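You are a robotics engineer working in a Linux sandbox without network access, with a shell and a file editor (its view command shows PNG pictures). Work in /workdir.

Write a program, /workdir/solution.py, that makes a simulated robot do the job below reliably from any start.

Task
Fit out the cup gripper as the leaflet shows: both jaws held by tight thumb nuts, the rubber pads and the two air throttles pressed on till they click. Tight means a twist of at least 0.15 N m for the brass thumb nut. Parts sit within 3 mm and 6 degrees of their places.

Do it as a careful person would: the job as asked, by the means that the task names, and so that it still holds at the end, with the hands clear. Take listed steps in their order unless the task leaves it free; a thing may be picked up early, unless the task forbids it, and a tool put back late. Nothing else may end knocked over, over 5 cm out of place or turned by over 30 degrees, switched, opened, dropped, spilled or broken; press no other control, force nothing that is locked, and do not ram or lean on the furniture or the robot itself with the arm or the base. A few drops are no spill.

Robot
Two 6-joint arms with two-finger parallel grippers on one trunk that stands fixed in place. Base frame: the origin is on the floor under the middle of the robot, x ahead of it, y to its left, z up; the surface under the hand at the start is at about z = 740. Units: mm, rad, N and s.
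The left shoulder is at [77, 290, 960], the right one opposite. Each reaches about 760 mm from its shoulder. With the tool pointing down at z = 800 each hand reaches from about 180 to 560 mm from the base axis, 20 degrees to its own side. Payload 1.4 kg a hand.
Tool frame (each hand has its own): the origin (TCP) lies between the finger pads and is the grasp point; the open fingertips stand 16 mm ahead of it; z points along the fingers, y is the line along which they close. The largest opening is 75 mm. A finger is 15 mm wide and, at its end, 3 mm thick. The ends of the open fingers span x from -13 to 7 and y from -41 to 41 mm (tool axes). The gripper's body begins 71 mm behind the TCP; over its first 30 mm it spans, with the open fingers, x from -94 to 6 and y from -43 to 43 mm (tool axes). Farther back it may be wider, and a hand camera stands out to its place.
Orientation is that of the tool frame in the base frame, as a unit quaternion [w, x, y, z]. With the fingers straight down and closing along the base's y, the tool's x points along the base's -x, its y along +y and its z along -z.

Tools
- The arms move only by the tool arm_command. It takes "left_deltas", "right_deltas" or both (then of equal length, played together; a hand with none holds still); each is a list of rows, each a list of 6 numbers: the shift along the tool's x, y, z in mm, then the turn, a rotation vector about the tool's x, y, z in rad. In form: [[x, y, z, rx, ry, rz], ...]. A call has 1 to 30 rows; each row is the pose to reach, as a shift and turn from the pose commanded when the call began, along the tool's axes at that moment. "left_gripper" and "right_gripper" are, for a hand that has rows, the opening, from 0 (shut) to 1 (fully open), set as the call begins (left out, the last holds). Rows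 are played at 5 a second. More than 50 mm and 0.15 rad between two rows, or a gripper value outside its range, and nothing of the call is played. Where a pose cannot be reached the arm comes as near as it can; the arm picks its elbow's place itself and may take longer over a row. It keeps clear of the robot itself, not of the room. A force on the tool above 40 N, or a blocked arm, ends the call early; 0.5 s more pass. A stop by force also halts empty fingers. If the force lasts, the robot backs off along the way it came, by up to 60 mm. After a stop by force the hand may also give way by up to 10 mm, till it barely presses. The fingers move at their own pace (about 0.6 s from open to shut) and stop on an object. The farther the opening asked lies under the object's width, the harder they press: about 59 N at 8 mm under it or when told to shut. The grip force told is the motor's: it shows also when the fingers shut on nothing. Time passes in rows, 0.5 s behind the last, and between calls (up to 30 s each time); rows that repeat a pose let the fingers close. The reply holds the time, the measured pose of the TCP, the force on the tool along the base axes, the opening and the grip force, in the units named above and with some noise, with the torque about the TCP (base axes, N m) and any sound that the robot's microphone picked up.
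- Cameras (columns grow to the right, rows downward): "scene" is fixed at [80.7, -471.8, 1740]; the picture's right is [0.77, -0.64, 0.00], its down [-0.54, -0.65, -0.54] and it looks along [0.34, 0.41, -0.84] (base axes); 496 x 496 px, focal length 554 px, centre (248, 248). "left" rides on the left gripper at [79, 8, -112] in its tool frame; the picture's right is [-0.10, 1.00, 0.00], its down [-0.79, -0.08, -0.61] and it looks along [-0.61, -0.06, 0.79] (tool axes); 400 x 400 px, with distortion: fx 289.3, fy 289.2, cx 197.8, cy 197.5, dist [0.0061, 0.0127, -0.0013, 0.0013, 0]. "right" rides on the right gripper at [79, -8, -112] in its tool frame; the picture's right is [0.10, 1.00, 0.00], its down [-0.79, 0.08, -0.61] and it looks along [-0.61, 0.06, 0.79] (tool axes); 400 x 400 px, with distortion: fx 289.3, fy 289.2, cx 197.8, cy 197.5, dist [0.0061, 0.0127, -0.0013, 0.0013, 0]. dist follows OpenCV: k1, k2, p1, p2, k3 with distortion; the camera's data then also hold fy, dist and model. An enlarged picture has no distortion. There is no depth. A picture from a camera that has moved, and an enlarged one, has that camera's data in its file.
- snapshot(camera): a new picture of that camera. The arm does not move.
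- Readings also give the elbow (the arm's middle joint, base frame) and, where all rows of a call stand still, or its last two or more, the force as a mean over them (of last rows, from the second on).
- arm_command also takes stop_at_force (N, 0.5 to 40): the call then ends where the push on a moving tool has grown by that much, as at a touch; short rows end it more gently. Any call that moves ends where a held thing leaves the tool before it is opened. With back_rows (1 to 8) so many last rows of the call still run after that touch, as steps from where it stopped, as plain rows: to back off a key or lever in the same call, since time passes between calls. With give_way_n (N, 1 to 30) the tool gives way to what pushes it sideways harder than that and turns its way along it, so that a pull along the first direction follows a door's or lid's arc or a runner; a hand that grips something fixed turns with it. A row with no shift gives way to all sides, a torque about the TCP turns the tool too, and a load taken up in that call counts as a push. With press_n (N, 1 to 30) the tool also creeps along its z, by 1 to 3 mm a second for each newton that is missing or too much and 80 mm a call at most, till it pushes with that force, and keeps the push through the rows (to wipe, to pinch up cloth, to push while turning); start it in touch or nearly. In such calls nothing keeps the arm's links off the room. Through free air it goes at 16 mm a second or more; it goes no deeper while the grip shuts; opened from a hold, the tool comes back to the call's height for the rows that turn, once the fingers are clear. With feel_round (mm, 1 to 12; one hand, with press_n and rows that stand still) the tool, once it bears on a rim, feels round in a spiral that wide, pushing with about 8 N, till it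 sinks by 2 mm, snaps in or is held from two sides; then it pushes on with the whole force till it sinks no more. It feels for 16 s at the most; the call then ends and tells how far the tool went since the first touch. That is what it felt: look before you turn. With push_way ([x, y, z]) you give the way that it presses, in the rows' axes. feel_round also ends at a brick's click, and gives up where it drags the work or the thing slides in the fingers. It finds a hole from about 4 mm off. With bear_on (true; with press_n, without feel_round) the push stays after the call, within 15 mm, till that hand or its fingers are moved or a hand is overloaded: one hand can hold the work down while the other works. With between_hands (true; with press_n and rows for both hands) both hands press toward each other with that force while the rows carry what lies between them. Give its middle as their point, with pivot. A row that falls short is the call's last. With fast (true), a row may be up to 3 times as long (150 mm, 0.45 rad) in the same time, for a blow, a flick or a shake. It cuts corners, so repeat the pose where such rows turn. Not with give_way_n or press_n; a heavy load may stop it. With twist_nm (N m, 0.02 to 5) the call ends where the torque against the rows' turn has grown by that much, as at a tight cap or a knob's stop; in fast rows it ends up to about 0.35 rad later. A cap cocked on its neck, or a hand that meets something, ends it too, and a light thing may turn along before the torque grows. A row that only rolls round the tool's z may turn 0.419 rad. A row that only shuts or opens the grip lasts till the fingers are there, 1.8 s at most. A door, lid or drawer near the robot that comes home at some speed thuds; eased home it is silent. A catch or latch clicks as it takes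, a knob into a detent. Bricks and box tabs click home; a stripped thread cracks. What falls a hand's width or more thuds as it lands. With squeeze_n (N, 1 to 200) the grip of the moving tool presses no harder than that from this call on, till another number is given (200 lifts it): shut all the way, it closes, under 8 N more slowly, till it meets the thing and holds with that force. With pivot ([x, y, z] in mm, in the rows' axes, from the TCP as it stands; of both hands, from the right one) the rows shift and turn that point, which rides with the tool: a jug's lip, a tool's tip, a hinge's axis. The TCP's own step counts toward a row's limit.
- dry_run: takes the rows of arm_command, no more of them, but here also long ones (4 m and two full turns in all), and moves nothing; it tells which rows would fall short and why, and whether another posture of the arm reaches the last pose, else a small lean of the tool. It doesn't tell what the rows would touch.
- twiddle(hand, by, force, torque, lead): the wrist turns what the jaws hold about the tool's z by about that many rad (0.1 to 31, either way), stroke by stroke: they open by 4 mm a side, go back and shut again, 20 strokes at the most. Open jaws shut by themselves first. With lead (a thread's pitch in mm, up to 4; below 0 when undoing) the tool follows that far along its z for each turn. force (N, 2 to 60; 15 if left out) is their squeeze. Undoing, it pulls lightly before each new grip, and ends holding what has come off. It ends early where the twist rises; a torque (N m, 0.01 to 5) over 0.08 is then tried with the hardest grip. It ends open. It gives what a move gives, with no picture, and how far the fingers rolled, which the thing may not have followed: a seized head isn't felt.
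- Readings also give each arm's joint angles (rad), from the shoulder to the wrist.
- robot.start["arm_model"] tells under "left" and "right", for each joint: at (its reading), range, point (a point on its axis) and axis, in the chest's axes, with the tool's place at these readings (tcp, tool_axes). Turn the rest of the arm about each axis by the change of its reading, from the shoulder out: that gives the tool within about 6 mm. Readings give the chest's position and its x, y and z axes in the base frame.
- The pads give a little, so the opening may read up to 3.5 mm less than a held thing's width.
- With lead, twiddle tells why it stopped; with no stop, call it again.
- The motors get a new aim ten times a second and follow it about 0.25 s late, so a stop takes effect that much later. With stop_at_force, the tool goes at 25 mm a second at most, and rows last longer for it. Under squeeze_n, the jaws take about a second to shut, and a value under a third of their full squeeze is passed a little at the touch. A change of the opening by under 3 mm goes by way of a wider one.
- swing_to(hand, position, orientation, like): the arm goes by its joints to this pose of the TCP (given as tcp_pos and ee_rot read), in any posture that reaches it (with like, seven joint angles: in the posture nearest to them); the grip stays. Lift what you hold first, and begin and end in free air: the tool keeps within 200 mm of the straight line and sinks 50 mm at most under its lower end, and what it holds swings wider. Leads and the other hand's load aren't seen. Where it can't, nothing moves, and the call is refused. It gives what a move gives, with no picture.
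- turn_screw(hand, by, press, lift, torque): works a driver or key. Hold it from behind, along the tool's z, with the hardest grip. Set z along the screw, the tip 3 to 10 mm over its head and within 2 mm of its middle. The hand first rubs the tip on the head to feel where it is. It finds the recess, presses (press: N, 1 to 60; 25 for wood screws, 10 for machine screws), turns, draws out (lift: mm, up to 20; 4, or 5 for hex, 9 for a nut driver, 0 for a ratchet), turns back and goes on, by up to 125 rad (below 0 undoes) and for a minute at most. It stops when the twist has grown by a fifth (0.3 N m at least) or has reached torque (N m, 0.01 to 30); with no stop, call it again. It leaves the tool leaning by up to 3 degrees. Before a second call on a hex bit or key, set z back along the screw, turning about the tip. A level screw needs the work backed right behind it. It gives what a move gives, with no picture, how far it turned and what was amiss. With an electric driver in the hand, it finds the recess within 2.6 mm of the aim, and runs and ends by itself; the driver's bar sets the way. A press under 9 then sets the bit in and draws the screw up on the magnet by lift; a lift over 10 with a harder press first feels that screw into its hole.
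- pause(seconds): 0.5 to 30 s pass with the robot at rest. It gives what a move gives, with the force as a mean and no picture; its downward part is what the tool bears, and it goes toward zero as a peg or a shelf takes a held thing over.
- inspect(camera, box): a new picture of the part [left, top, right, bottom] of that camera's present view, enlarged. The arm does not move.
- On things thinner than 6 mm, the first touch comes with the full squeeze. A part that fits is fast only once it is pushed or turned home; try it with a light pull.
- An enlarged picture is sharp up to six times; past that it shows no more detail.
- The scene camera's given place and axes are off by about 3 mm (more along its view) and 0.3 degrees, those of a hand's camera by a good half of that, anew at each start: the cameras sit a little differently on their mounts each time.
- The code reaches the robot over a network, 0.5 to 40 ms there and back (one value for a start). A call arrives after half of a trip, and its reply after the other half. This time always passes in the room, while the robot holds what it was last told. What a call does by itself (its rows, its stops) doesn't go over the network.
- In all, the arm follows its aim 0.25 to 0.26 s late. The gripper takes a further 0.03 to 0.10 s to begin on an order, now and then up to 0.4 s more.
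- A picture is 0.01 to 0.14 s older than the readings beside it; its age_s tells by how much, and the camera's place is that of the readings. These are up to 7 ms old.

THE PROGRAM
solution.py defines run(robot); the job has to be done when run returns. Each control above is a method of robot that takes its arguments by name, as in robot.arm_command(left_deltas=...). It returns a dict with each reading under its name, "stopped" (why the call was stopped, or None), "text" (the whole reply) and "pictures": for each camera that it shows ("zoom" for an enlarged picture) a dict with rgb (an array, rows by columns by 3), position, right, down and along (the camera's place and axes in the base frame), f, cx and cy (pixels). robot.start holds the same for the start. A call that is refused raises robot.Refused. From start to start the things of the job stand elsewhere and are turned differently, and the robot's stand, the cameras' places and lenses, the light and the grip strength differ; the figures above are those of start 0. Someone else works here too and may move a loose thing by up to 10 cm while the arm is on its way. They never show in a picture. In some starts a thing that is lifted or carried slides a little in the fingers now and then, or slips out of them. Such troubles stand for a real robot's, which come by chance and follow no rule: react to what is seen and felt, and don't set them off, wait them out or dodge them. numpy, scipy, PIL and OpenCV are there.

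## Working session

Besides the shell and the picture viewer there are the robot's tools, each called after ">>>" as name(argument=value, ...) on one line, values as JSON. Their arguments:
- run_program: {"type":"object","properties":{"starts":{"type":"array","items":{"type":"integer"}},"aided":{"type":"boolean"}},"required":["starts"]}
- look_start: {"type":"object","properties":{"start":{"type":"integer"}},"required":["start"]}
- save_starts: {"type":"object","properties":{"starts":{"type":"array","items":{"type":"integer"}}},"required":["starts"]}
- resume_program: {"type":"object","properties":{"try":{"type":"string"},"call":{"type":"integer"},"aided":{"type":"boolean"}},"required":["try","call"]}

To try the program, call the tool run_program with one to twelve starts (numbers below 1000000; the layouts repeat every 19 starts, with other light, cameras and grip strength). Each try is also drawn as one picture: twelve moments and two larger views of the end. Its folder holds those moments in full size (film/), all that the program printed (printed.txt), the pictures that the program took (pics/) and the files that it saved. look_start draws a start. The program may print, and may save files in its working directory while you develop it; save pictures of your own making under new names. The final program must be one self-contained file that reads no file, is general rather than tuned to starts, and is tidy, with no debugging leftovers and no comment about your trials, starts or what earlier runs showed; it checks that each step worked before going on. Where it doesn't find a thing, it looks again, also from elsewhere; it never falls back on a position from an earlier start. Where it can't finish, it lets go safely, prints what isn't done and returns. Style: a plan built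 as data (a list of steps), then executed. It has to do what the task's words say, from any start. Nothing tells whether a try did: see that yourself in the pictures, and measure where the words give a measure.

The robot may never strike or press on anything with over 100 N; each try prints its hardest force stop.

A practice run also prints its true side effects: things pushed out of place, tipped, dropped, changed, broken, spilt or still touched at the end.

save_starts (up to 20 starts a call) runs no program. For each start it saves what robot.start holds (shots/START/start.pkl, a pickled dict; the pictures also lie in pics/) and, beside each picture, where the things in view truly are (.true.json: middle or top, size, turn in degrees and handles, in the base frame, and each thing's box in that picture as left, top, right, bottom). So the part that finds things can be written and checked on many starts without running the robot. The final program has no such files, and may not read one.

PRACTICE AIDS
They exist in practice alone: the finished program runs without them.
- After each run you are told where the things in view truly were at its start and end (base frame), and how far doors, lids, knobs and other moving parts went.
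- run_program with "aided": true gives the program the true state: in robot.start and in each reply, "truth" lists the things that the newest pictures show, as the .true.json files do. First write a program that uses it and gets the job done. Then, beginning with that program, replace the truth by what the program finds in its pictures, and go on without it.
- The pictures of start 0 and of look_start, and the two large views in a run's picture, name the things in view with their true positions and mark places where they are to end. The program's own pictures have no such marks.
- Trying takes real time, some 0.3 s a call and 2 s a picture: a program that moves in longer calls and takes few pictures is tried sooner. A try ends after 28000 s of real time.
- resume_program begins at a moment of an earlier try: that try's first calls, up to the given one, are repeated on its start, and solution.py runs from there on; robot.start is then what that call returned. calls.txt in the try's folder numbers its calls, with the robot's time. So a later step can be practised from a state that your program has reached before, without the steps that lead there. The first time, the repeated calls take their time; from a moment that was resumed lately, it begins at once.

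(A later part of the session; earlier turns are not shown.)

View /workdir/runs/038_start201/film.png

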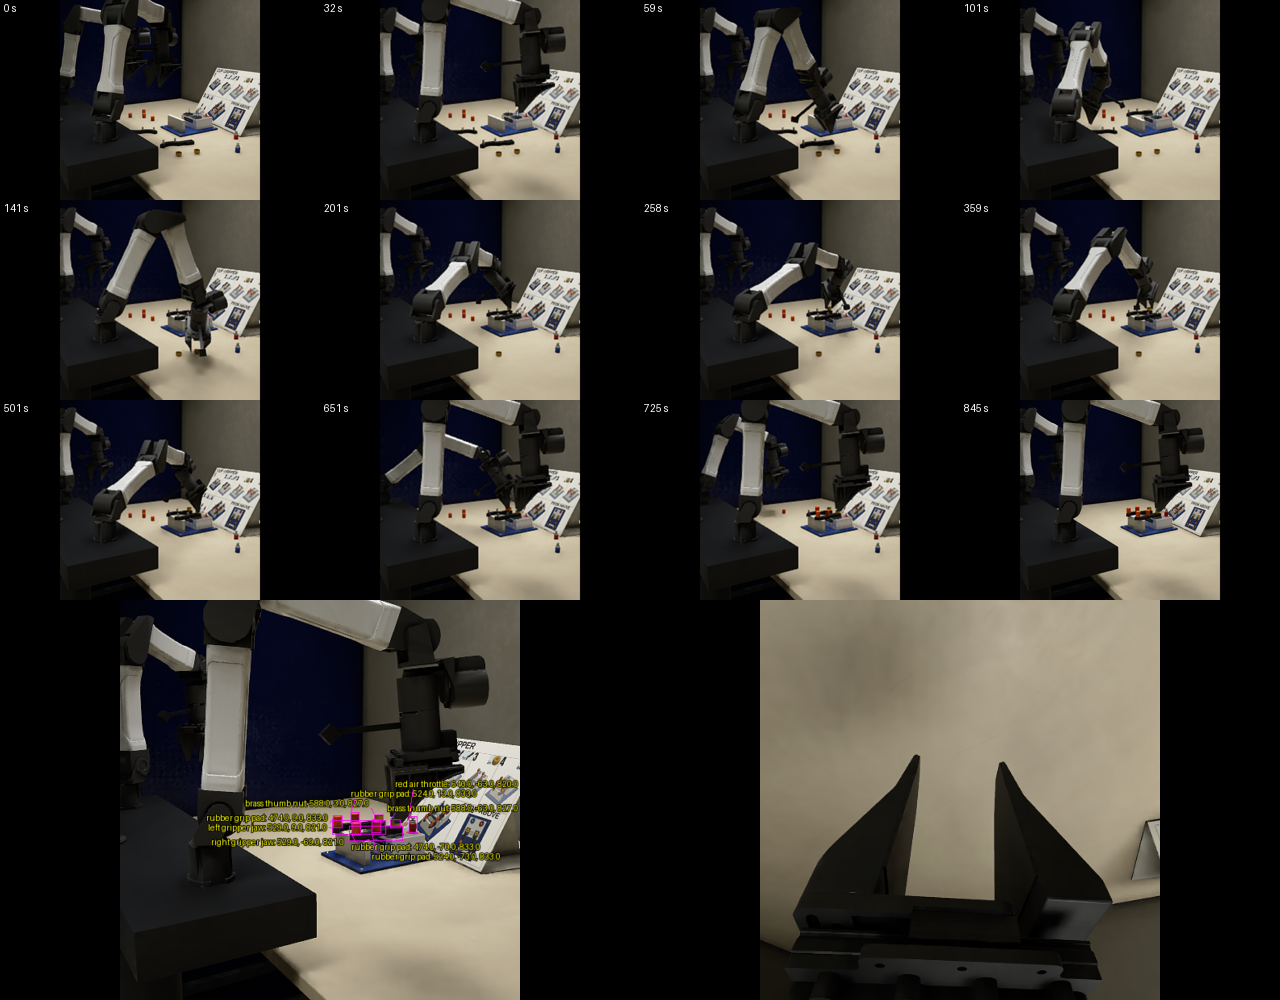

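```bash
cd /workdir && sed -n 520,960p solution.py
```

```text
def match(views, things, screens, spread, reach, frame=None, motion=np.eye(4)):
    """Finds the rigid motion that lays the things' outlines on the edges in the views.

    `spread` is how far the things may be off (three shifts and three turns in `frame`, or about
    the first thing's middle) and `reach` how far from the outlines edges are sought at first.
    The quality of the match is the share of the outline that has an edge under it in the end,
    its surprise the motion measured in spreads.
    """
    frame = things[0].pose @ shift(*things[0].middle) if frame is None else frame
    stiffness = 1 / np.square(spread)
    scales = [view.focal / norm(frame[:3, 3] - view.eye) for view in views]
    row, hits = to_row(inv(frame) @ motion @ frame), []
    finest = 0.6 if things[0].solids is NUT_SOLIDS else 0.3          # a knurl's outline is wavy
    for span in np.geomspace(reach, finest, 2 + int(2.2 * np.log(reach / finest))):
        moved = [Thing(thing.solids, motion @ thing.pose) for thing in things]
        spans = [max(2.0, span * scale) for scale in scales]
        edges = [find_edges(view, moved, screens, s) for view, s in zip(views, spans)]
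        undo = inv(motion)
        for tolerance in (4, 2, 1, 1):
            matrix, pull, hits = np.diag(stiffness), -stiffness * row, []
            for view, s, (points, normals, places, weights) in zip(views, spans, edges):
                points = apply(motion @ undo, points)
                local, miss = view.local(points), (places - dot(view.pixels(points), normals)) / (0.35 * s)
                rate = np.c_[normals, -dot(normals, local[:, :2]) / local[:, 2]] @ view.axes.T @ frame[:3, :3]
                rate *= view.focal / local[:, 2:] / (0.35 * s)
                rate = np.c_[rate, np.cross(apply(inv(frame), points) - row[:3], rate)]
                trust = weights / (1 + (miss / tolerance) ** 2) ** 2
                matrix, pull = matrix + rate.T @ (rate * trust[:, None]), pull + rate.T @ (trust * miss)
                hits += list((np.abs(miss) < 1.7) & (weights > 0.15))
            row = row + np.linalg.solve(matrix, pull)
            motion = frame @ from_row(row) @ inv(frame)
    return Match(motion, sum(hits) / max(len(hits), 20), len(hits), np.abs(row / spread).max())


def search(views, things, screens, spread, reach, frame=None):
    """Matches things and, while the outcome is doubtful, starts again from there and from round about."""
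    best = match(views, things, screens, spread, reach, frame)
    around = [shift(*step * reach * axis) for axis in views[0].axes.T[:2] for step in (1.6, -1.6)]
    for start in (None, *around, None):
        if best.quality < (0.8 if start is None else 0.6):
            found = match(views, things, screens, spread, reach, frame, best.motion if start is None else start)
            best = found if found.quality > best.quality + 0.02 else best
    return best


STANDING = (5, 5, 3, 0.015, 0.015, 0.1)     # how far a loose part may be from where it seems to be
FALLEN = (4, 4, 4, 0.12, 0.12, 0.12)


def best_match(views, options, screens, reach, quality, spread=None, least=30, insist=False):
    """Moves each option to where it matches and sorts them, best first; returns the best that is good enough."""
    scores, good = {}, []
    for option in options:
        leeway = spread or (STANDING if lean(option.pose) < 0.1 else FALLEN)
        found = (search if insist else match)(views, [option], screens, leeway, reach)
        option.pose = found.motion @ option.pose
        scores[option] = (found.quality - 0.4) * np.sqrt(found.count)
        if found.quality > quality and found.count >= least and found.surprise < 5:
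            good.append(option)
            if insist and found.quality > 0.82:
                break
    options.sort(key=lambda option: -scores.get(option, -np.inf))
    return max(good, key=scores.get, default=None)


def contest(views, options, screens, quality, least):
    """Matches options in rounds, the better ones going on; returns the winner if it is good enough."""
    for reach in (6, 5, 3, 3, 2):
        best = best_match(views, options, screens, reach, quality, least=least)
        options = options[:1 + len(options) // 3]
    return best


def attitudes(kind, fallen):
    """Groups of the ways in which a part may be turned, standing or also fallen over."""
    yaws = turn(Z, np.arange(0, 2 * np.pi, np.pi / 24))
    if kind.round:
        tumbles = [turn(X, np.pi), *yaws[::4] @ turn(X, np.pi / 2)]
        return [[attitude] for attitude in [np.eye(4)] + tumbles * fallen]
    tumbles = [turn(Y, [-0.25, 0, 0.25]) @ turn(X, roll) for roll in np.arange(0.2, 2 * np.pi, np.pi / 7)]
    return [(half[:, None] @ tumble).reshape(-1, 4, 4)
            for tumble in [np.eye(4)] + tumbles * fallen for half in np.split(yaws, 2)]


def guesses(kind, view, patch, level, fallen):
    """The poses, resting at a level, in which a part of that kind covers a patch best."""
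    part = Thing(kind.solids, np.eye(4))
    point = view.on_level(patch.pixels.mean(0), level + 10)
    area = on_bench(point) * len(patch.pixels) * (view.local(point)[Z] / view.focal) ** 2
    if not (70 < area < 1500 if kind.round else 1000 < area < 12000):
        return []
    evidence = -patch.scope.astype(np.float32)
    evidence[patch.pixels[:, Y], patch.pixels[:, X]] = 4 if kind.round else 1
    window = view.window(evidence, point, 1.7 * part.radius, 100)

    def fit(attitude):
        height = ((part.middle - part.corners) @ attitude[Z, :3]).max()
        centred = attitude @ shift(*-part.middle)
        part.pose = shift(*window.on_level(np.full(2, 50), level + height)) @ centred
        template = window.cover([part], [kind.colour])[18:82, 18:82].astype(np.float32)
        _, score, _, corner = cv2.minMaxLoc(cv2.matchTemplate(window.image, template, cv2.TM_CCORR))
        return score, shift(*window.on_level(np.add(corner, 32), level + height)) @ centred

    fits = [max(map(fit, group), key=lambda fit: fit[0]) for group in attitudes(kind, fallen)]
    top = max(score for score, _ in fits)
    return [Thing(kind.solids, pose, kind) for score, pose in fits if kind.round or score >= top - 0.4 * abs(top)]


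# ---------------------------------------------------------------- an arm

DOWN = turn(Y, np.pi)
PINCH = shift(0.5, 0, 9.5)                  # the middle of the fingertips' faces, in the tool frame
UPPER_ARM, FOREARM, FOREARM_BEND = 264.0, np.hypot(245, 60), np.arctan2(60, 245)
LINKS = (shift(20), shift(z=UPPER_ARM) @ turn(Y, -np.pi / 2), shift(245, 0, 60), shift(74), np.eye(4),
         shift(166.3, 0, -44) @ turn(Y, np.pi / 2))
JOINT_AXES = (Z, Y, Y, Y, Z, X)
LOWEST = np.array([-1.9, -1.4, 0.50, -1.50, -1.50, -2.03])
HIGHEST = np.array([1.9, 1.95, 2.85, 1.50, 1.50, 2.03])
RESERVE = np.array([0.3, 0.2, 0.12, 0.05, 0.08, 0.08])      # plans keep this far from the joints' ends
STIFFNESS = np.array([80e3, 80e3, 80e3, 10e3, 10e3, 10e3])  # N mm per rad
SHAKE = np.array([0.004, 0.012, -0.012, 0.012, 0.005, 0.005])
FADING = np.outer([1, -0.83, 0.67, -0.54, 0.42, -0.33, 0.25, -0.17, 0], SHAKE)
CRUISE = TABLE + 150                        # the fingertips travel at this height or above it
FULL_OPENING = 75.0


def stance(x, y, z, yaw, tilt):
    """The hand with its fingertips at a point, leaning by `tilt` so that it points along `yaw`."""
    return shift(x, y, z) @ turn(Z, yaw) @ turn(Y, -tilt) @ DOWN @ inv(PINCH)


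class Link:
    """What the arms share: the robot, its latest readings, and what it has heard."""

    def __init__(self, robot):
        self.robot, self.readings = robot, dict(robot.start)
        self.sounds = []                    # each snap and pop of the part that is being fitted
        self.arms = [Arm(self, 'left'), Arm(self, 'right')]

    @property
    def clicked(self):
        return self.sounds[-1:] == ['snap']

    def call(self, control, **arguments):
        """Calls a control. Where that is cut short, the robot no longer keeps to either arm's aim."""
        reply = getattr(self.robot, control)(**arguments)
        self.readings.update(reply)
        self.sounds += re.findall('snap|pop', str(reply.get('heard', '')))
        trouble = reply.get('stopped') or next((key for key in reply if 'out of reach' in key), None)
        if trouble:
            for arm in self.arms:
                arm.aim, arm.adrift = arm.reading, True
                if f'{arm.side}_deltas' in arguments and 'left the tool' not in trouble:
                    arm.snags.append(arm.solve(arm.aim))
            raise Setback(trouble)
        return reply


class Arm:
    """One arm with its gripper and camera. Poses given to it and by it are true ones."""

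    def __init__(self, link, side):
        self.link, self.side, self.sign = link, side, 1 if side == 'left' else -1
        self.base = np.round(link.readings['chest position']) + (60, 300 * self.sign, 0)
        self.aim = self.reading             # what the robot was last told, in terms of its readings
        self.adrift = True                  # whether the robot's own aim may differ from that
        self.offsets = np.zeros(6)          # true joint angles less their readings
        self.skew = np.eye(4)               # the error that is left near the present work
        self.snags = []                     # the joint angles at which it has been stopped
        self.opening = FULL_OPENING
        self.held = None                    # the part in the hand, with its pose in the tool frame
        self.span = 0.0                     # how wide that part is between the fingers
        picture = link.readings['pictures'][side]
        axes = Rotation.from_matrix(np.transpose([picture[key] for key in ('right', 'down', 'along')]))
        self.mount = inv(self.reading) @ make_pose(picture['position'], axes)
        self.mount_known = False
        self.lens = picture

    def read(self, name):
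        return np.array(self.link.readings[f'{self.side}_{name}'])

    @property
    def reading(self):
        return make_pose(self.read('tcp_pos'), Rotation.from_quat(np.roll(self.read('ee_rot'), -1)))

    @property
    def pose(self):
        return self.true(self.reading)

    @property
    def hand(self):
        return Thing(hand_solids(max(self.read('width'), self.span + 1 if self.held else 0)), self.pose)

    @property
    def empty(self):
        return self.read('width') < 4

    @property
    def load(self):
        """The part in the hand, with its pose in the room."""
        return Thing(self.held.solids, self.pose @ self.held.pose, self.held.kind)

    # kinematics

    def frames(self, angles):
        """The frame of each joint, and last that of the tool."""
        frames = [shift(*self.base)]
        for axis, angle, link in zip(JOINT_AXES, np.moveaxis(angles, -1, 0), LINKS):
            frames.append(frames[-1] @ turn(axis, angle) @ link)
        return frames

    def solve(self, pose):
        """Joint angles for poses. Beyond the arm's reach the elbow's angle is out of its range."""
        wrist = shift(*-self.base) @ pose @ inv(LINKS[-1])
        swing = np.arctan2(wrist[..., Y, 3], wrist[..., X, 3])
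        wrist = turn(Z, -swing) @ wrist
        pitch = np.arctan2(-wrist[..., Z, X], wrist[..., X, X])
        out, high = wrist[..., X, 3] - 20 - 74 * np.cos(pitch), wrist[..., Z, 3] + 74 * np.sin(pitch)
        cosine = (out ** 2 + high ** 2 - UPPER_ARM ** 2 - FOREARM ** 2) / (2 * UPPER_ARM * FOREARM)
        bend = np.arccos(np.clip(cosine, -1, np.cos(LOWEST[2] - FOREARM_BEND)))
        shoulder = np.arctan2(out, high) - np.arctan2(FOREARM * np.sin(bend), UPPER_ARM + FOREARM * np.cos(bend))
        elbow = bend + FOREARM_BEND
        return np.stack([swing, shoulder, elbow - (cosine - np.cos(bend)), pitch - shoulder - elbow + np.pi / 2,
                         np.arcsin(np.clip(wrist[..., Y, X], -1, 1)),
                         np.arctan2(-wrist[..., Y, Z], wrist[..., Y, Y])], -1)

    def true(self, reading):
        return self.skew @ self.frames(self.solve(reading) + self.offsets)[-1]

    def angles(self, pose):
        """The joint readings at which the hand truly is at a pose."""
        return self.solve(inv(self.skew) @ pose) - self.offsets

    def room(self, pose):
        """How far each joint is from the end of what plans may use of it."""
        angles = self.angles(pose)
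        return np.minimum(angles - LOWEST, HIGHEST - angles) - RESERVE

    def reaches(self, pose):
        return (self.room(pose) > -RESERVE).all()

    def strain(self, pose):
        """How awkward poses are for the arm; 100 and more where it does not get there."""
        room, angles = self.room(pose), self.angles(pose)
        short = -room.min(-1)
        tightness = np.exp(-room.clip(0) / 0.15)
        cost = tightness @ (1, 1, 4, 1, 1, 1) + 12 * tightness[..., 2] ** 3 + 0.3 * (angles[..., 4:] ** 2).sum(-1)
        cost += sum(10 * np.exp(-(norm(angles - snag, axis=-1) / 0.3) ** 2) for snag in self.snags)
        return cost + np.where(short > 0, 100 + 100 * short, 0)

    def raised(self, pose, height):
        """A pose lifted, and drawn toward the shoulder as far as the arm's length asks."""
        inward = unit((self.base - pose[:3, 3])[:2])
        poses = shift(*np.outer(inward, np.arange(0, 150, 3)), height) @ pose
        return poses[np.argmax(self.room(poses)[:, 2] > -0.03)]

    def backed(self, pose, height):
        """A pose drawn off what is between the fingers: upward, or along them where one is over the other."""
        bank = pose[Z, Y]
        way = height * unit(UP - bank * pose[:3, Y] - 2 * abs(bank) * pose[:3, Z])
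        return self.raised(shift(*way[:2]) @ pose, way[Z])

    def pressing(self, pose, force):
        """The joint aims at which the soft arm, held at a pose, presses with a force."""
        angles = self.angles(pose)
        frames = self.frames(angles)
        tip = (frames[-1] @ PINCH)[:3, 3]
        levers = [np.cross(frame[:3, axis], tip - frame[:3, 3]) for frame, axis in zip(frames, JOINT_AXES)]
        return angles + np.dot(levers, force) / STIFFNESS

    def route(self, poses):
        """Joint angles, closely spaced, along arcs about the shoulder from the aim through poses."""
        marks = []
        for pose in (self.true(self.aim), *poses):
            x, y, z = (pose @ PINCH)[:3, 3] - self.base
            swing = np.arctan2(y, x)
            attitude = Rotation.from_matrix((turn(Z, -swing) @ pose @ DOWN)[:3, :3])
            marks.append([swing, np.hypot(x, y), z, *attitude.as_euler('ZYX')])
        dense = np.vstack([np.linspace(a, b, 60) for a, b in zip(marks, marks[1:])])
        dense = gaussian_filter1d(np.pad(dense, ((20, 20), (0, 0)), 'edge'), 5, 0, mode='nearest')
        swing, out, z, yaw, pitch, bank = dense.T
        return self.angles(shift(*self.base) @ turn(Z, swing) @ shift(out, 0, z) @ turn(Z, yaw)
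                           @ turn(Y, pitch) @ turn(X, bank) @ DOWN @ inv(PINCH)).clip(LOWEST, HIGHEST)

    def lengths(self, angles):
        """The steps between joint aims, in rows."""
        poses = self.frames(angles)[-1]
        steps = to_row(inv(poses[:-1]) @ poses[1:])
        return np.maximum(norm(steps[:, :3], axis=1) / 42, norm(steps[:, 3:], axis=1) / 0.135)

    def paced(self, angles, pace):
        """Picks rows from a dense route so that the arm starts and stops gently."""
        effort = np.maximum(self.lengths(angles), np.abs(np.diff(angles[:, :4], axis=0)).max(1) / 0.12) / pace
        done = np.r_[0, np.cumsum(effort + 1e-9)]
        count = int(np.ceil(done[-1] + min(2.0, 1.5 * done[-1])))
        speed = np.minimum(np.minimum(np.arange(count), np.arange(count)[::-1]) + 0.5, 2)
        marks = done[-1] * np.cumsum(speed) / speed.sum()
        return np.column_stack([np.interp(marks, done, column) for column in angles.T])

    # motion

    def play(self, angles, settle=False, wait=False, **options):
        """Sends rows of joint aims to the robot. To settle, a fading shake at the end frees sticking joints."""
        angles = np.vstack([self.solve(self.aim), angles, angles[-1] + FADING[:len(FADING) * settle],
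                            *[angles[-1]] * wait]).clip(LOWEST, HIGHEST)
        pieces = 1 + self.lengths(angles) // (3 if options.get('fast') else 1.05)
        poses = self.frames(np.vstack([np.linspace(a, b, int(count) + 1)[1:]
                                       for a, b, count in zip(angles, angles[1:], pieces)]))[-1]
        for first in range(0, len(poses), 30):
            chunk = poses[first:first + 30]
            self.link.call('arm_command', **options, **{
                f'{self.side}_deltas': to_row(inv(self.aim) @ chunk).tolist(),
                f'{self.side}_gripper': self.opening / FULL_OPENING})
            self.aim = chunk[-1]

    def move(self, *poses, pace=1.0, **options):
        self.play(self.paced(self.route(poses), pace), **options)

    def aloft(self, pose):
        level = (pose @ PINCH)[Z, 3]
        if self.held:
            level = min(level, apply(pose, self.held.points)[:, Z].min() + 20)
        return self.raised(pose, max(0.0, CRUISE - level))

    def travel(self, pose, **options):
        """Moves to a pose by way of the free air above the work."""
        if self.adrift:
            self.move(self.aloft(self.pose))
            turned = np.roll(Rotation.from_matrix(self.aim[:3, :3]).as_quat(), 1)
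            self.link.call('swing_to', hand=self.side, position=self.aim[:3, 3].tolist(),
                           orientation=turned.tolist(), like=self.read('joint angles').tolist())
            self.adrift = False
        self.skew = np.eye(4)
        self.move(self.aloft(self.true(self.aim)), self.aloft(pose), pose, **options)

    def grip(self, opening):
        self.opening = opening
        self.rest()

    def rest(self):
        self.play([self.solve(self.aim)])

    def park(self):
        aside = stance(290, 440 * self.sign, TABLE + 210, 0.55 * self.sign, 0.1)
        if norm((self.pose - aside)[:3, 3]) > 30:
            self.travel(aside)

    # camera

    def look(self, points=None, margin=0.0):
        """Takes a picture; with points, one that is enlarged to hold them and a margin round them."""
        lens = View(self.lens, self.pose @ self.mount)
        half, middle = lens.size / 2, np.full(2, lens.size / 2)
        if points is not None:
            pixels = lens.pixels(points).clip(0, lens.size)
            extra = margin * lens.focal / norm(points.mean(0) - lens.eye)
            half = np.clip(np.ptp(pixels, axis=0).max() / 2 + extra, lens.size / 12, half)
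            middle = np.clip((pixels.min(0) + pixels.max(0)) / 2, half, lens.size - half)
        reply = self.link.call('inspect', camera=self.side, box=np.r_[middle - half, middle + half].tolist())
        return View(reply['pictures']['zoom'], self.pose @ self.mount)

    def find_fingers(self):
        """Learns how the camera sits on the hand from how the fingers show in its picture."""
        if self.mount_known:
            return
        found = match([self.look()], [self.hand], [], (3, 3, 3, 0.004, 0.004, 0.004), 6)
        if found.quality > 0.6:
            self.mount = inv(self.pose) @ inv(found.motion) @ self.pose @ self.mount
            self.mount_known = True


# ---------------------------------------------------------------- knowing where things are

SIGHT = np.array([-0.39, 0, 0.92])          # in the tool frame: where the fingers leave the camera's view free
FIXTURE_VIEWS = ((400, 0.45, 0.0), (290, 0.25, 0.45), (330, 0.6, -0.45),      # distance, tilt, yaw
                 (340, 0.3, 0.0), (370, 0.55, 0.4), (300, 0.3, -0.3))
FIXTURE_SEARCH = ((590, 30), (590, 160), (590, -130), (470, 0), (700, 0))
FIXTURE_LOOKOUTS = ((-30, 60, -0.6), (-30, -60, 0.6), (90, 110, 0.0), (90, -110, 0.0))
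LOOKOUTS = ((330, 90), (560, 300), (400, 400), (520, 480), (680, 280), (470, 170), (270, 260), (680, 130))


class Bench:
    """Both arms, and what is known of the things on the table."""

    def __init__(self, robot, plan):
        self.plan, self.link = plan, Link(robot)
        self.arms = self.link.arms
        self.fixture = None
        self.fitted = {}                    # the parts on the fixture, by the names of their steps
        self.fast = []                      # those of them that can no longer shift
        self.loose = []                     # the parts that lie about
        self.stranded = []                  # those of them that no hand got at
        self.last_seen = {}                 # where a part of each kind last went missing
        self.sightings = []                 # arm, joint readings, and its hand's pose in the fixture's frame

    @property
    def built(self):
        return [self.fixture, *self.fitted.values()] if self.fixture else []

    @property
    def missing(self):
        """The kinds of which more parts are still to be fitted than are known to be at hand."""
        needed = [step.kind for step in self.plan if step.name not in self.fitted]
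        return [kind for kind in KINDS if needed.count(kind) > len(self.at_hand(kind))]

    def at_hand(self, kind):
        return [part for part in self.loose if part.kind is kind and part not in self.stranded]

    def use(self, arm):
        """Gets the other arm out of the way."""
        self.arms[arm is self.arms[0]].park()

    def look_from_above(self, arm, point, wish):
        """Aims the camera at a point from about the wished distance, tilt and yaw."""
        self.use(arm)
        choices = np.array(list(itertools.product(np.arange(250, 560, 25), np.arange(-0.2, 0.85, 0.1),
                                                  np.arange(-0.9, 1, 0.15))))
        distance, tilt, yaw = choices.T
        yaw = yaw + np.arctan2(point[Y] - arm.base[Y], point[X] - arm.base[X])
        target = arm.mount[:3, 3] + distance[:, None] * SIGHT
        poses = shift(*point) @ turn(Z, yaw) @ turn(Y, -tilt) @ DOWN @ shift(*-target.T)
        cost = arm.strain(poses) + (((choices - wish) / (60, 0.25, 0.3)) ** 2).sum(1)
        hidden = STAND.distance(np.linspace((poses @ arm.mount)[:, :3, 3], point, 20)).min(0) < 0
        cost += 100 * (hidden | ((poses @ PINCH)[:, Z, 3] < CRUISE) | (crowding(poses, FULL_OPENING, []) >= 100))
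        arm.opening = FULL_OPENING
        arm.travel(poses[cost.argmin()], wait=True)

    def look_over(self, point, distance=300, yaw=0.0):
        """Aims the nearer arm's camera at a point of the table; returns that arm."""
        arm = self.arms[int(point[Y] < 0)]
        self.look_from_above(arm, (*point[:2], TABLE), (distance, 0.2, yaw))
        return arm

    def survey(self):
        """Finds the fixture, corrects both arms' readings on it, and finds the parts."""
        for (x, y), arm in itertools.product(FIXTURE_SEARCH, self.arms[::-1]):
            if self.fixture is None:
                self.look_from_above(arm, (x, y, TABLE + 30), FIXTURE_VIEWS[0])
                self.fixture = self.spot_fixture(arm)
```

View /tmp/a.png

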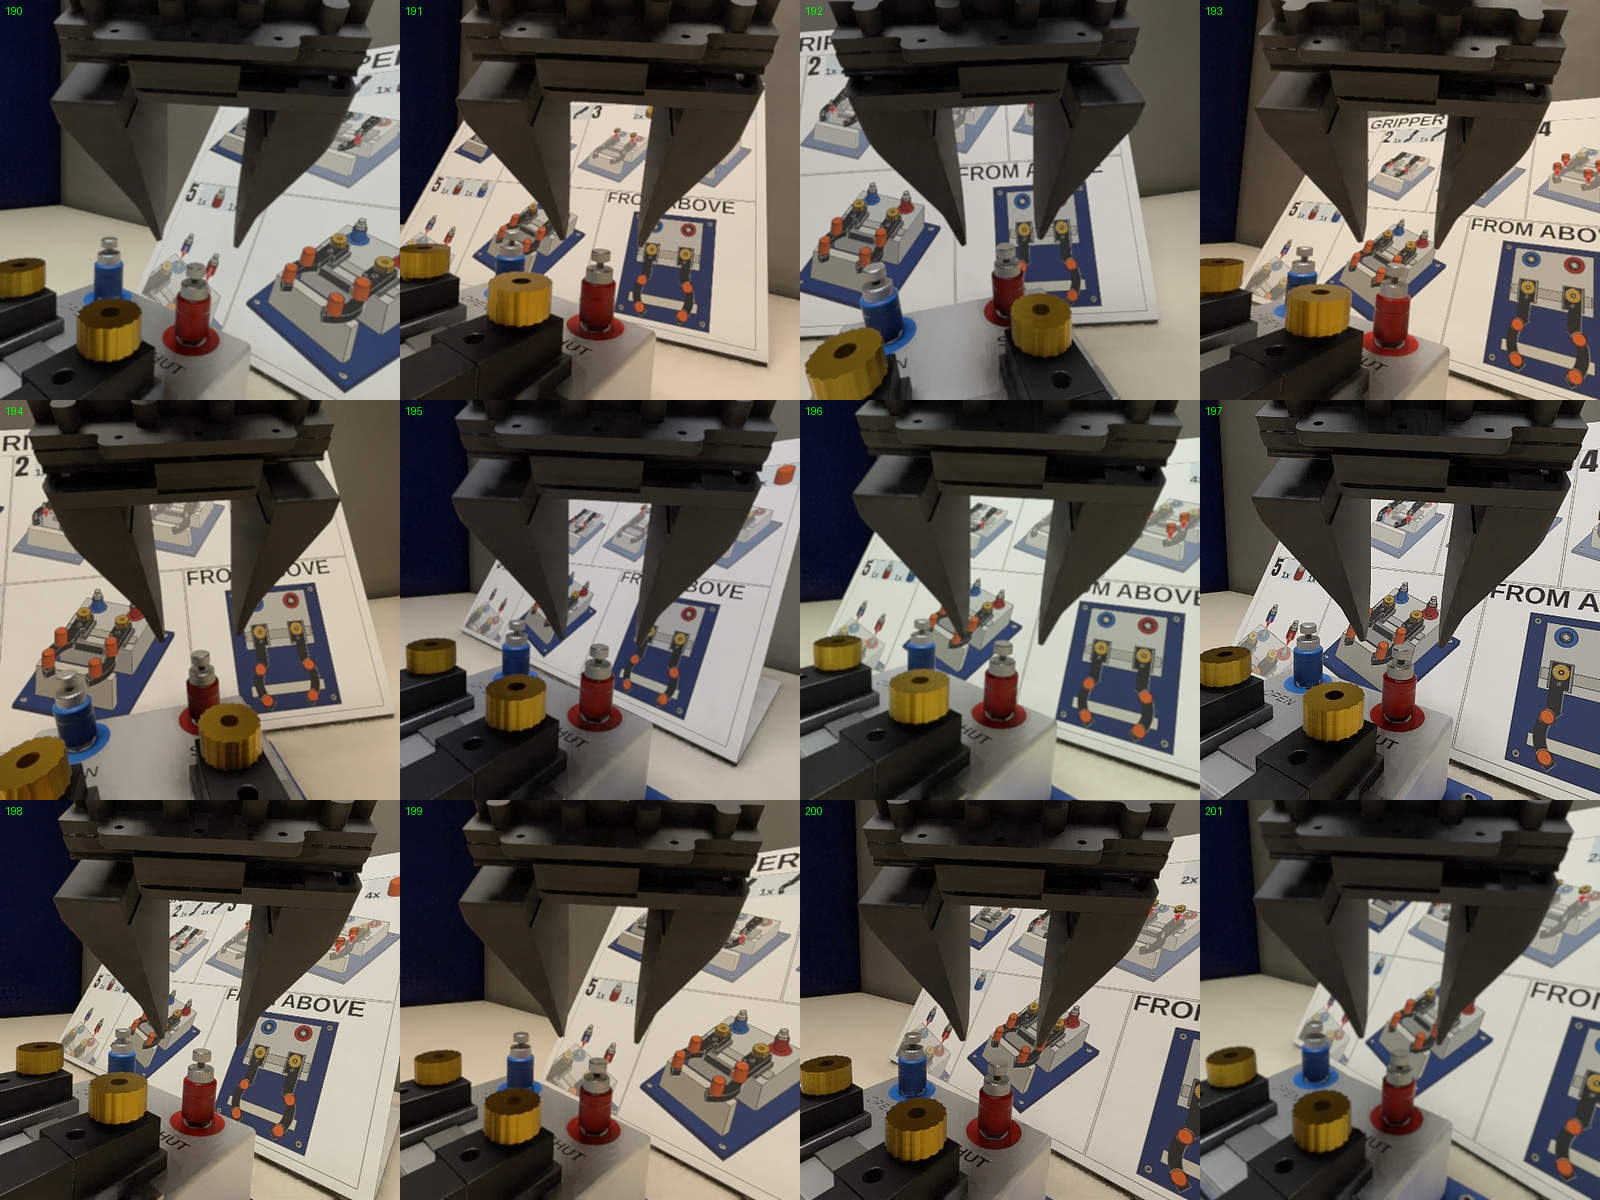

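```bash
cd /workdir && sed -n 960,1340p solution.py
```

```text
                self.fixture = self.spot_fixture(arm)
        if self.fixture is None:
            raise Setback('the cup gripper was not found')
        for arm in self.arms[::-1]:
            wishes = list(FIXTURE_VIEWS)
            while sum(sighting[0] is arm for sighting in self.sightings) < 3:
                if not wishes:
                    raise Setback(f'the {arm.side} camera does not make out the cup gripper')
                self.look_from_above(arm, self.fixture.centre, wishes.pop(0))
                if seen := self.spot_fixture(arm):
                    self.sightings.append((arm, arm.solve(arm.reading), inv(seen.pose) @ arm.pose))
                    self.calibrate()
            self.scan(arm, untouched=True)
            for x, y in LOOKOUTS[:3]:
                self.scan(self.look_over((x, y * arm.sign), 400), untouched=True)
        for (x, y), sign in itertools.product(LOOKOUTS[3:], (1, -1)):
            if self.missing:
                self.scan(self.look_over((x, y * sign), 400), untouched=True)

    def spot_fixture(self, arm):
        """Finds the fixture in a picture, starting from what may be its blue or its red port mark."""
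        arm.find_fingers()
        view, hand, solids = arm.look(), arm.hand, fixture_solids()
        marks = [(view.on_level(pixels, TABLE + BODY_TOP).mean(0), SLIDER_Y if colour == 'blue' else -SLIDER_Y)
                 for colour, pixels, _ in view.patches([hand]) if colour in ('red', 'blue') and 55 < len(pixels) < 900]
        poses = [self.fixture.pose] if self.fixture else []
        poses += [shift(*mark) @ turn(Z, yaw) @ shift(-PORT_X, -y, -BODY_TOP)
                  for yaw in (0, 0.4, -0.4) for mark, y in marks if on_bench(mark)]
        options = [Thing(solids, pose) for pose in poses]
        return best_match([view], options, [hand], 16, 0.78, (20, 20, 20, 0.06, 0.06, 0.15), 200, insist=True)

    def calibrate(self):
        """Fits the joints' offsets and the fixture's place to all sightings so far."""
        def misses(values):
            self.arms[0].offsets, self.arms[1].offsets = values[:6], values[6:12]
            self.fixture.pose = shift(*values[12:14], TABLE) @ turn(Z, values[14])
            errors = [to_row(inv(arm.frames(angles + arm.offsets)[-1]) @ self.fixture.pose @ hand)
                      for arm, angles, hand in self.sightings]
            return np.r_[np.ravel(errors / np.repeat([0.8, 0.003], 3)), values[:12] / 0.025]

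        before = self.fixture.pose
        first = np.r_[np.zeros(12), before[:2, 3], heading(before)]
        misses(least_squares(misses, first, loss='soft_l1', f_scale=2, x_scale='jac').x)
        for part in self.loose:
            part.pose = self.fixture.pose @ inv(before) @ part.pose

    def scan(self, arm, untouched=False):
        """Brings the list of loose parts up to date for what the camera shows."""
        view, screens = arm.look(), [arm.hand, *self.built]
        patches = list(view.patches(screens, [kind.colour for kind in self.missing if not untouched]))
        for part in list(self.loose):
            if view.shows(part.points, screens, 15).all() and not any(
                    view.covered(patch, [part]).sum() > 12 for patch in patches):
                self.forget(part)
        for patch in patches:
            patch = patch._replace(pixels=patch.pixels[~view.covered(patch, self.loose)])
            fallen = not untouched and any(kind.colour == patch.colour for kind in self.missing)
            if len(patch.pixels) > 12 and (part := self.recognise(arm, view, patch, fallen)):
                self.loose = [part] + [other for other in self.loose if other.kind is not part.kind
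                                       or norm(other.centre - part.centre) > 0.8 * part.radius]

    def recognise(self, arm, view, patch, fallen):
        """The part that shows as a patch, if there is one."""
        screens, levels = [arm.hand, *self.built], [TABLE]
        if fallen and self.fixture.distance(view.on_level(patch.pixels, TABLE + SLIDER_TOP)).min() < 15:
            levels.append(TABLE + BODY_TOP)
        options = [option for kind in KINDS if kind.colour == patch.colour
                   for level in levels for option in guesses(kind, view, patch, level, fallen)]
        if not best_match([view], options, screens, 8, 0.45):
            return None
        closer = arm.look(np.vstack([option.points for option in options[:2]]), 15)
        part = contest([closer], options, screens, *((0.6, 30) if options[0].kind.round else (0.76, 90)))
        if part is None or not on_bench(part.centre):
            return None
        gap = min(part.points[:, Z].min() - TABLE, *(thing.distance(part.points).min() for thing in self.built))
        return part if abs(gap) < 14 else None

    def forget(self, part):
        """Takes a part off the list, noting where it was."""
        self.loose = [other for other in self.loose if other is not part]
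        self.last_seen[part.kind.name] = part.centre

    def locate(self, arm, part, margin, quality):
        """Measures a loose part anew; False if it is no longer there."""
        screens = [arm.hand, *self.built, *(other for other in self.loose if other is not part)]
        view = arm.look(part.points, margin)
        seen = best_match([view], [Thing(part.solids, part.pose)], screens, 7, quality, insist=True)
        part.pose = (seen or part).pose
        return seen is not None

    def find(self, kind):
        """Returns a loose part of that kind that has just been seen where it was seen before."""
        hint = self.last_seen.get(kind.name, self.fixture.centre)[:2]
        lookouts = [(hint, 350), *(((x, y * sign), 400) for x, y in LOOKOUTS for sign in (1, -1))]
        lookouts += [(apply(self.fixture.pose, (x, y, 0))[:2], 300, yaw) for x, y, yaw in FIXTURE_LOOKOUTS]
        lookouts.sort(key=lambda lookout: norm(hint - lookout[0]))
        for _ in range(len(lookouts) + 6):
            if known := self.at_hand(kind):
                part = min(known, key=lambda part: norm(part.centre - self.fixture.centre))
                arm = self.look_over(part.centre)
                if not self.locate(arm, part, 20, 0.6):
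                    self.forget(part)
                self.scan(arm)
                if part in self.loose:
                    return part
            elif lookouts:
                self.scan(self.look_over(*lookouts.pop(0)))
            else:
                self.stranded = []
        raise DeadEnd(f'no {kind.name} was found')


# ---------------------------------------------------------------- choosing grips

# One carry: the hand's pose in the part's frame, the part's width there, and its poses at both ends.
Leg = namedtuple('Leg', 'cost arm grip width start end final')
TILTS = np.r_[-0.1:0.65:0.1, 0.66:1.01:0.0425]
SPINS = np.arange(-np.pi, np.pi, np.pi / 18)
RELAY_SPOTS = list(itertools.product(range(290, 471, 45), range(-200, 201, 50)))
RELAY_COST = 3.0
PLAY = 18.0                                 # how much wider than a part the fingers open
STAND = Thing([box(-200, 180, -290, 290, 0, 960)], np.eye(4))   # the robot keeps its hands out of this
SIGHT_LINE = np.linspace((10, 0, -2), (70, 0, -98), 15)     # from a held part to the camera


def grips(kind):
    """The poses of the hand in a part's frame in which it can fit that part."""
    heights = kind.grip_z + 6.5 * (np.cos(TILTS) + np.abs(np.sin(TILTS)))
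    return np.vstack([stance(kind.grip_x, 0, heights, yaw, TILTS) for yaw in ((0,) if kind.round else (0, np.pi))])


def clearance(points):
    """The room that points of the hand need, as their places are less sure far from the fingertips."""
    return np.clip(0.04 * (8 - points[:, Z]), 0, 6)


def nearness(slack):
    return np.where(slack < 0, 100 - slack, 4 * np.exp(-np.abs(slack) / 5))


def crowding(poses, opening, things):
    """How much things are in the way of the hand and its camera in each pose; 100 and more at a touch."""
    local = hand_points(opening)
    points = np.vstack([local, SIGHT_LINE]) @ poses[:, :3, :3].transpose(0, 2, 1) + poses[:, None, :3, 3]
    cost = np.zeros(len(poses))
    for distance in (points[..., Z] - TABLE + 3, *(thing.distance(points) for thing in (STAND, *things))):
        of_hand, of_sight = np.split(distance, [len(local)], 1)
        cost += nearness((of_hand - clearance(local)).min(1)) + 4 * (of_sight.min(1) < 1)
    return cost


def effort(arm, hands, width, things):
    """The cost of having the hand in poses, open round that width; 100 and more where it cannot be."""
    cost = arm.strain(hands) + 20 * (1 + hands[..., Z, Z]) ** 2
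    within = cost < 100
    cost[within] += crowding(hands[within], width + PLAY, things)
    return cost


def handling(arm, kind, poses, things):
    """For each of a part's poses and each grip: the cost, and the part's pose as best spun for it."""
    spun = poses[:, None] @ turn(Z, SPINS if kind.round else np.zeros(1))
    cost = effort(arm, spun[:, :, None] @ grips(kind), kind.width, things)
    return cost.min(1), np.take_along_axis(spun, cost.argmin(1)[..., None, None], 1)


def swing_range(arm, kind, seat, grip, things):
    """The widest run of spins in which an arm can hold a round part on its seat with that grip."""
    hands = seat @ turn(Z, SPINS) @ grip
    free = (arm.strain(hands) + crowding(hands, kind.width + PLAY, things) < 100) & (arm.room(hands)[:, 2] > 0.1)
    runs = [SPINS[list(run)] for ok, run in itertools.groupby(range(len(free)), free.__getitem__) if ok]
    return max(runs, key=len, default=SPINS[:1])


def free_spots(part, things, yaws=SPINS[::3]):
    """Poses on the table between the arms in which a part stands clear of other things."""
    spots = np.vstack([shift(x, y, TABLE) @ turn(Z, yaws) @ shift(*-part.middle[:2]) for x, y in RELAY_SPOTS])
    corners = np.array([apply(spot, part.corners) for spot in spots])
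    return spots[np.all([thing.distance(corners).min(1) > 25 for thing in things], 0)]


def tipped(part, up):
    """The pose, on a spot, of a part that is tipped so that a direction in its frame points up."""
    tip = Rotation.from_rotvec(unit(np.cross(up, UP) + 1e-6) * np.arccos(np.clip(up[Z], -1, 1)))
    return make_pose((*part.middle[:2], ((part.middle - part.corners) @ up).max()), tip) @ shift(*-part.middle)


def cheapest(legs, kind):
    leg = min(legs, key=lambda leg: leg.cost, default=None)
    if leg is None or leg.cost >= 100:
        raise DeadEnd(f'no hand gets at the {kind.name}')
    return leg


def plan_hold(bench, kind, pose, things):
    """The best hold on a part that stays where it is."""
    legs = []
    for arm in bench.arms:
        (costs,), (spun,) = handling(arm, kind, pose[None], things)
        best = costs.argmin()
        legs.append(Leg(costs[best], arm, grips(kind)[best], kind.width, spun[best], spun[best], True))
    return cheapest(legs, kind)


def righting_legs(arm, part, things, spots, onward):
    """Carries that take a part by any handle and put it on a spot, as nearly upright as can be."""
    step = np.pi / 30
    ups = (turn(Y, step * np.arange(-10, 8))[:, None] @ turn(X, step * np.arange(-10, 11)) @ DOWN)[..., Z, :3]
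    ups, options = ups.reshape(-1, 3), []   # the upright, in the tool frame, in which the hand may let go
    for handle, width in handles(part.kind):
        holds = handle @ turn(Y, step * np.arange(60)) @ inv(PINCH)
        costs = effort(arm, part.pose @ holds, width, [*things, part]) + 0.04 * norm(handle[:3, 3] - part.middle)
        points = hand_points(width + PLAY)
        floor = (ups @ points.T - clearance(points)).min(1)
        for grip, cost in zip(holds[costs < 100], costs[costs < 100]):
            up = ups @ grip[:3, :3].T
            foot = (up @ part.corners.T).min(1)
            cost += 25 * np.arccos(up[:, Z].clip(-1, 1)) + 0.15 * (up @ part.middle - foot)
            total = cost + nearness(up @ grip[:3, 3] + floor - foot + 2) + 20 * (1 + ups[:, Z]) ** 2
            best = total.argmin()
            options.append((total[best], cost[best], grip, width, up[best]))
    for _, cost, grip, width, up in sorted(options, key=lambda option: option[0])[:25]:
        ends = spots @ tipped(part, up)
        total = effort(arm, ends @ grip, width, things) + onward
        if total.min() < 100:
            yield Leg((cost + total.min()) / 3, arm, grip, width, part.pose, ends[total.argmin()], False)


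def plan_leg(bench, part, seat):
    """The next carry toward a seat: straight there, or to a spot on the table for a new grip."""
    kind, things = part.kind, bench.built + [other for other in bench.loose if other is not part]
    part.pose = shift(z=max(0.0, TABLE - part.points[:, Z].min())) @ part.pose
    picks = {arm: handling(arm, kind, part.pose[None], things) for arm in bench.arms}
    places = {arm: handling(arm, kind, seat[None], things) for arm in bench.arms}
    for arm, (index, grip) in itertools.product(bench.arms, enumerate(grips(kind)) if kind is NUT else ()):
        spins = swing_range(arm, kind, seat, grip, things)
        places[arm][0][0, index] += 3 / (np.ptp(spins) + 0.01)
        places[arm][1][0, index] = seat @ turn(Z, spins[-1])

    def best(arm, cost, ends, final):
        total = picks[arm][0] + cost
        end, grip = np.unravel_index(total.argmin(), total.shape)
        return Leg(total.min(), arm, grips(kind)[grip], kind.width, picks[arm][1][0, grip], ends[end, grip], final)

    legs = [best(arm, *places[arm], True) for arm in bench.arms]
    ideal = sum(min(cost.min() for cost, _ in table.values()) for table in (picks, places))
    if min(leg.cost for leg in legs) > min(ideal + RELAY_COST, 100):
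        spots = free_spots(part, things, np.zeros(1) if kind.round else SPINS[::3])
        stops = {arm: handling(arm, kind, spots, things) for arm in bench.arms}
        onward = np.min([(stops[arm][0] + places[arm][0]).min(1) for arm in bench.arms], 0)
        onward = RELAY_COST + np.minimum(onward, 40 + onward / 20)
        legs += [best(arm, stops[arm][0] + onward[:, None], stops[arm][1], False) for arm in bench.arms]
        if min(leg.cost for leg in legs) >= 100:
            spots, onward = (free_spots(part, things), 0) if kind.round else (spots, onward)
            legs = [leg for arm in bench.arms for leg in righting_legs(arm, part, things, spots, onward)]
    if all(leg.cost >= 100 for leg in legs):
        bench.stranded.append(part)
    return cheapest(legs, kind)


# How a nut is turned: the hand's pose in its frame, and its spins in the course of a stroke.
Stroke = namedtuple('Stroke', 'arm seat grip start middle end')


def plan_stroke(bench, seat):
    """The longest stroke that a hand can give a nut without leaning too far."""
    options = []
    for arm, (tilt, grip) in itertools.product(bench.arms, zip(TILTS[:-2], grips(NUT))):
        spins = swing_range(arm, NUT, seat, grip, bench.built)
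        stroke = Stroke(arm, seat, grip, spins[-1], spins.mean(), spins[0])
        options.append((np.ptp(spins) - 2 * max(tilt, 0.65), stroke))
    stroke = max(options, key=lambda option: option[0])[1]
    if stroke.start - stroke.end < 0.3:
        raise Setback('no hand can turn the thumb nut')
    return stroke


# ---------------------------------------------------------------- handling parts

IN_HAND = (2, 0.7, 2, 0.01, 0.06, 0.02)     # how far a part may be from where it was gripped
DOUBT = 2.2                                 # how well a part's size in a picture tells its distance
NUDGE = 3.5                                 # the force that slips a part down its pin


def pick(bench, part, leg):
    """Closes in on a part, looking at it again at each stage, and lifts it. False if it has moved."""
    arm, kind = leg.arm, part.kind
    bench.use(arm)
    part.pose, arm.opening = leg.start, leg.width + PLAY
    arm.travel(arm.backed(part.pose @ leg.grip, part.height + 8), wait=True)
    for stage in range(4):
        if not bench.locate(arm, part, 10 if stage else 18, 0.45):
            arm.move(arm.backed(arm.pose, 30))
            return False
        miss = (part.pose @ leg.grip - arm.pose)[:3, 3]
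        if np.abs(miss).max() < 1.6:
            break
        if not arm.reaches(part.pose @ leg.grip):
            arm.snags.append(arm.solve(arm.aim))
            raise Setback(f'the {kind.name} is out of reach from this side')
        arm.move(part.pose @ leg.grip, pace=0.35, settle=True)
    arm.grip(0.0)
    if not -4.5 < arm.read('width') - leg.width < 2.5:
        raise Setback(f'the fingers did not close on the {kind.name}')
    bench.forget(part)
    held = inv(arm.pose) @ part.pose
    arm.held, arm.span = Thing(kind.solids, shift(y=-(held @ leg.grip @ PINCH)[Y, 3]) @ held, kind), leg.width
    arm.move(arm.raised(arm.pose, 25), pace=0.4)
    check_grip(arm, [arm.look(arm.load.points, 8)], [])
    return True


def check_grip(arm, views, screens):
    """Measures how the held part sits between the fingers."""
    if arm.empty:
        raise Setback(f'the {arm.held.kind.name} has slipped out of the fingers')
    scene, pinch = (views, [arm.load], [arm.hand, *screens]), arm.pose @ PINCH
    kept = match(*scene, np.multiply(IN_HAND, 0.03), 0.4, pinch)
    slid = (search if kept.quality < 0.33 else match)(*scene, IN_HAND, 5, pinch)
    found = slid if slid.quality - 0.06 * slid.surprise > kept.quality else kept
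    if found.quality < 0.33 and found.count > 15:
        raise Setback(f'the {arm.held.kind.name} does not sit in the fingers as it was taken')
    arm.held.pose = inv(arm.pose) @ found.motion @ arm.load.pose


def comes_away(arm):
    """Pulls lightly at the held part; where it stays put, the hand eases off again."""
    start = arm.pose
    arm.move(arm.raised(start, 25), pace=0.3, wait=True)
    if (arm.pose - start)[Z, 3] > 6:
        return True
    arm.move(start, pace=0.3)
    return False


def let_go(arm):
    """Opens the fingers, draws the hand up and returns the part."""
    part, arm.held = arm.load, None
    arm.grip(arm.span + PLAY)
    arm.move(arm.backed(arm.pose, part.height + 5), pace=0.4, wait=True)
    return part


def set_down(bench, arm, spot):
    """Puts the held part on the table; returns it, unless it was left to tip over."""
    goal = spot @ inv(arm.held.pose)
    arm.travel(arm.raised(goal, 20), wait=True)
    with contextlib.suppress(Setback):
        check_grip(arm, [arm.look(arm.load.points, 8)], [])
    arm.move(shift(z=-3) @ spot @ inv(arm.held.pose), pace=0.2, settle=True)
    part = let_go(arm)
    if lean(part.pose) > 0.15:
        bench.forget(part)
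        return None
    part.pose = shift(*part.centre[:2], TABLE) @ turn(Z, heading(part.pose)) @ shift(*-part.middle[:2])
    bench.loose.append(part)
    return part


def fetch(bench, kind, seat):
    """Gets a part into a hand that can put it on the seat; returns that last leg of its way."""
    part = None
    for _ in range(8):
        part = part or bench.find(kind)
        leg = plan_leg(bench, part, seat)
        if not leg.final:
            bench.scan(bench.look_over(apply(leg.end, part.middle), 400))
            leg = plan_leg(bench, part, seat)
        if not pick(bench, part, leg):
            part = None
        elif leg.final:
            return leg
        else:
            part = set_down(bench, leg.arm, leg.end)
    raise Setback(f'the {kind.name} could not be picked up')


def take_bearings(bench, arm, point, screens, margin=35):
    """Corrects the arm's pose against the fixture; returns a whole view and one round a point."""
    views = [arm.look(), arm.look(point[None], margin)]
    screens = [arm.hand, *screens, *(part for part in bench.fitted.values() if part not in bench.fast)]
```

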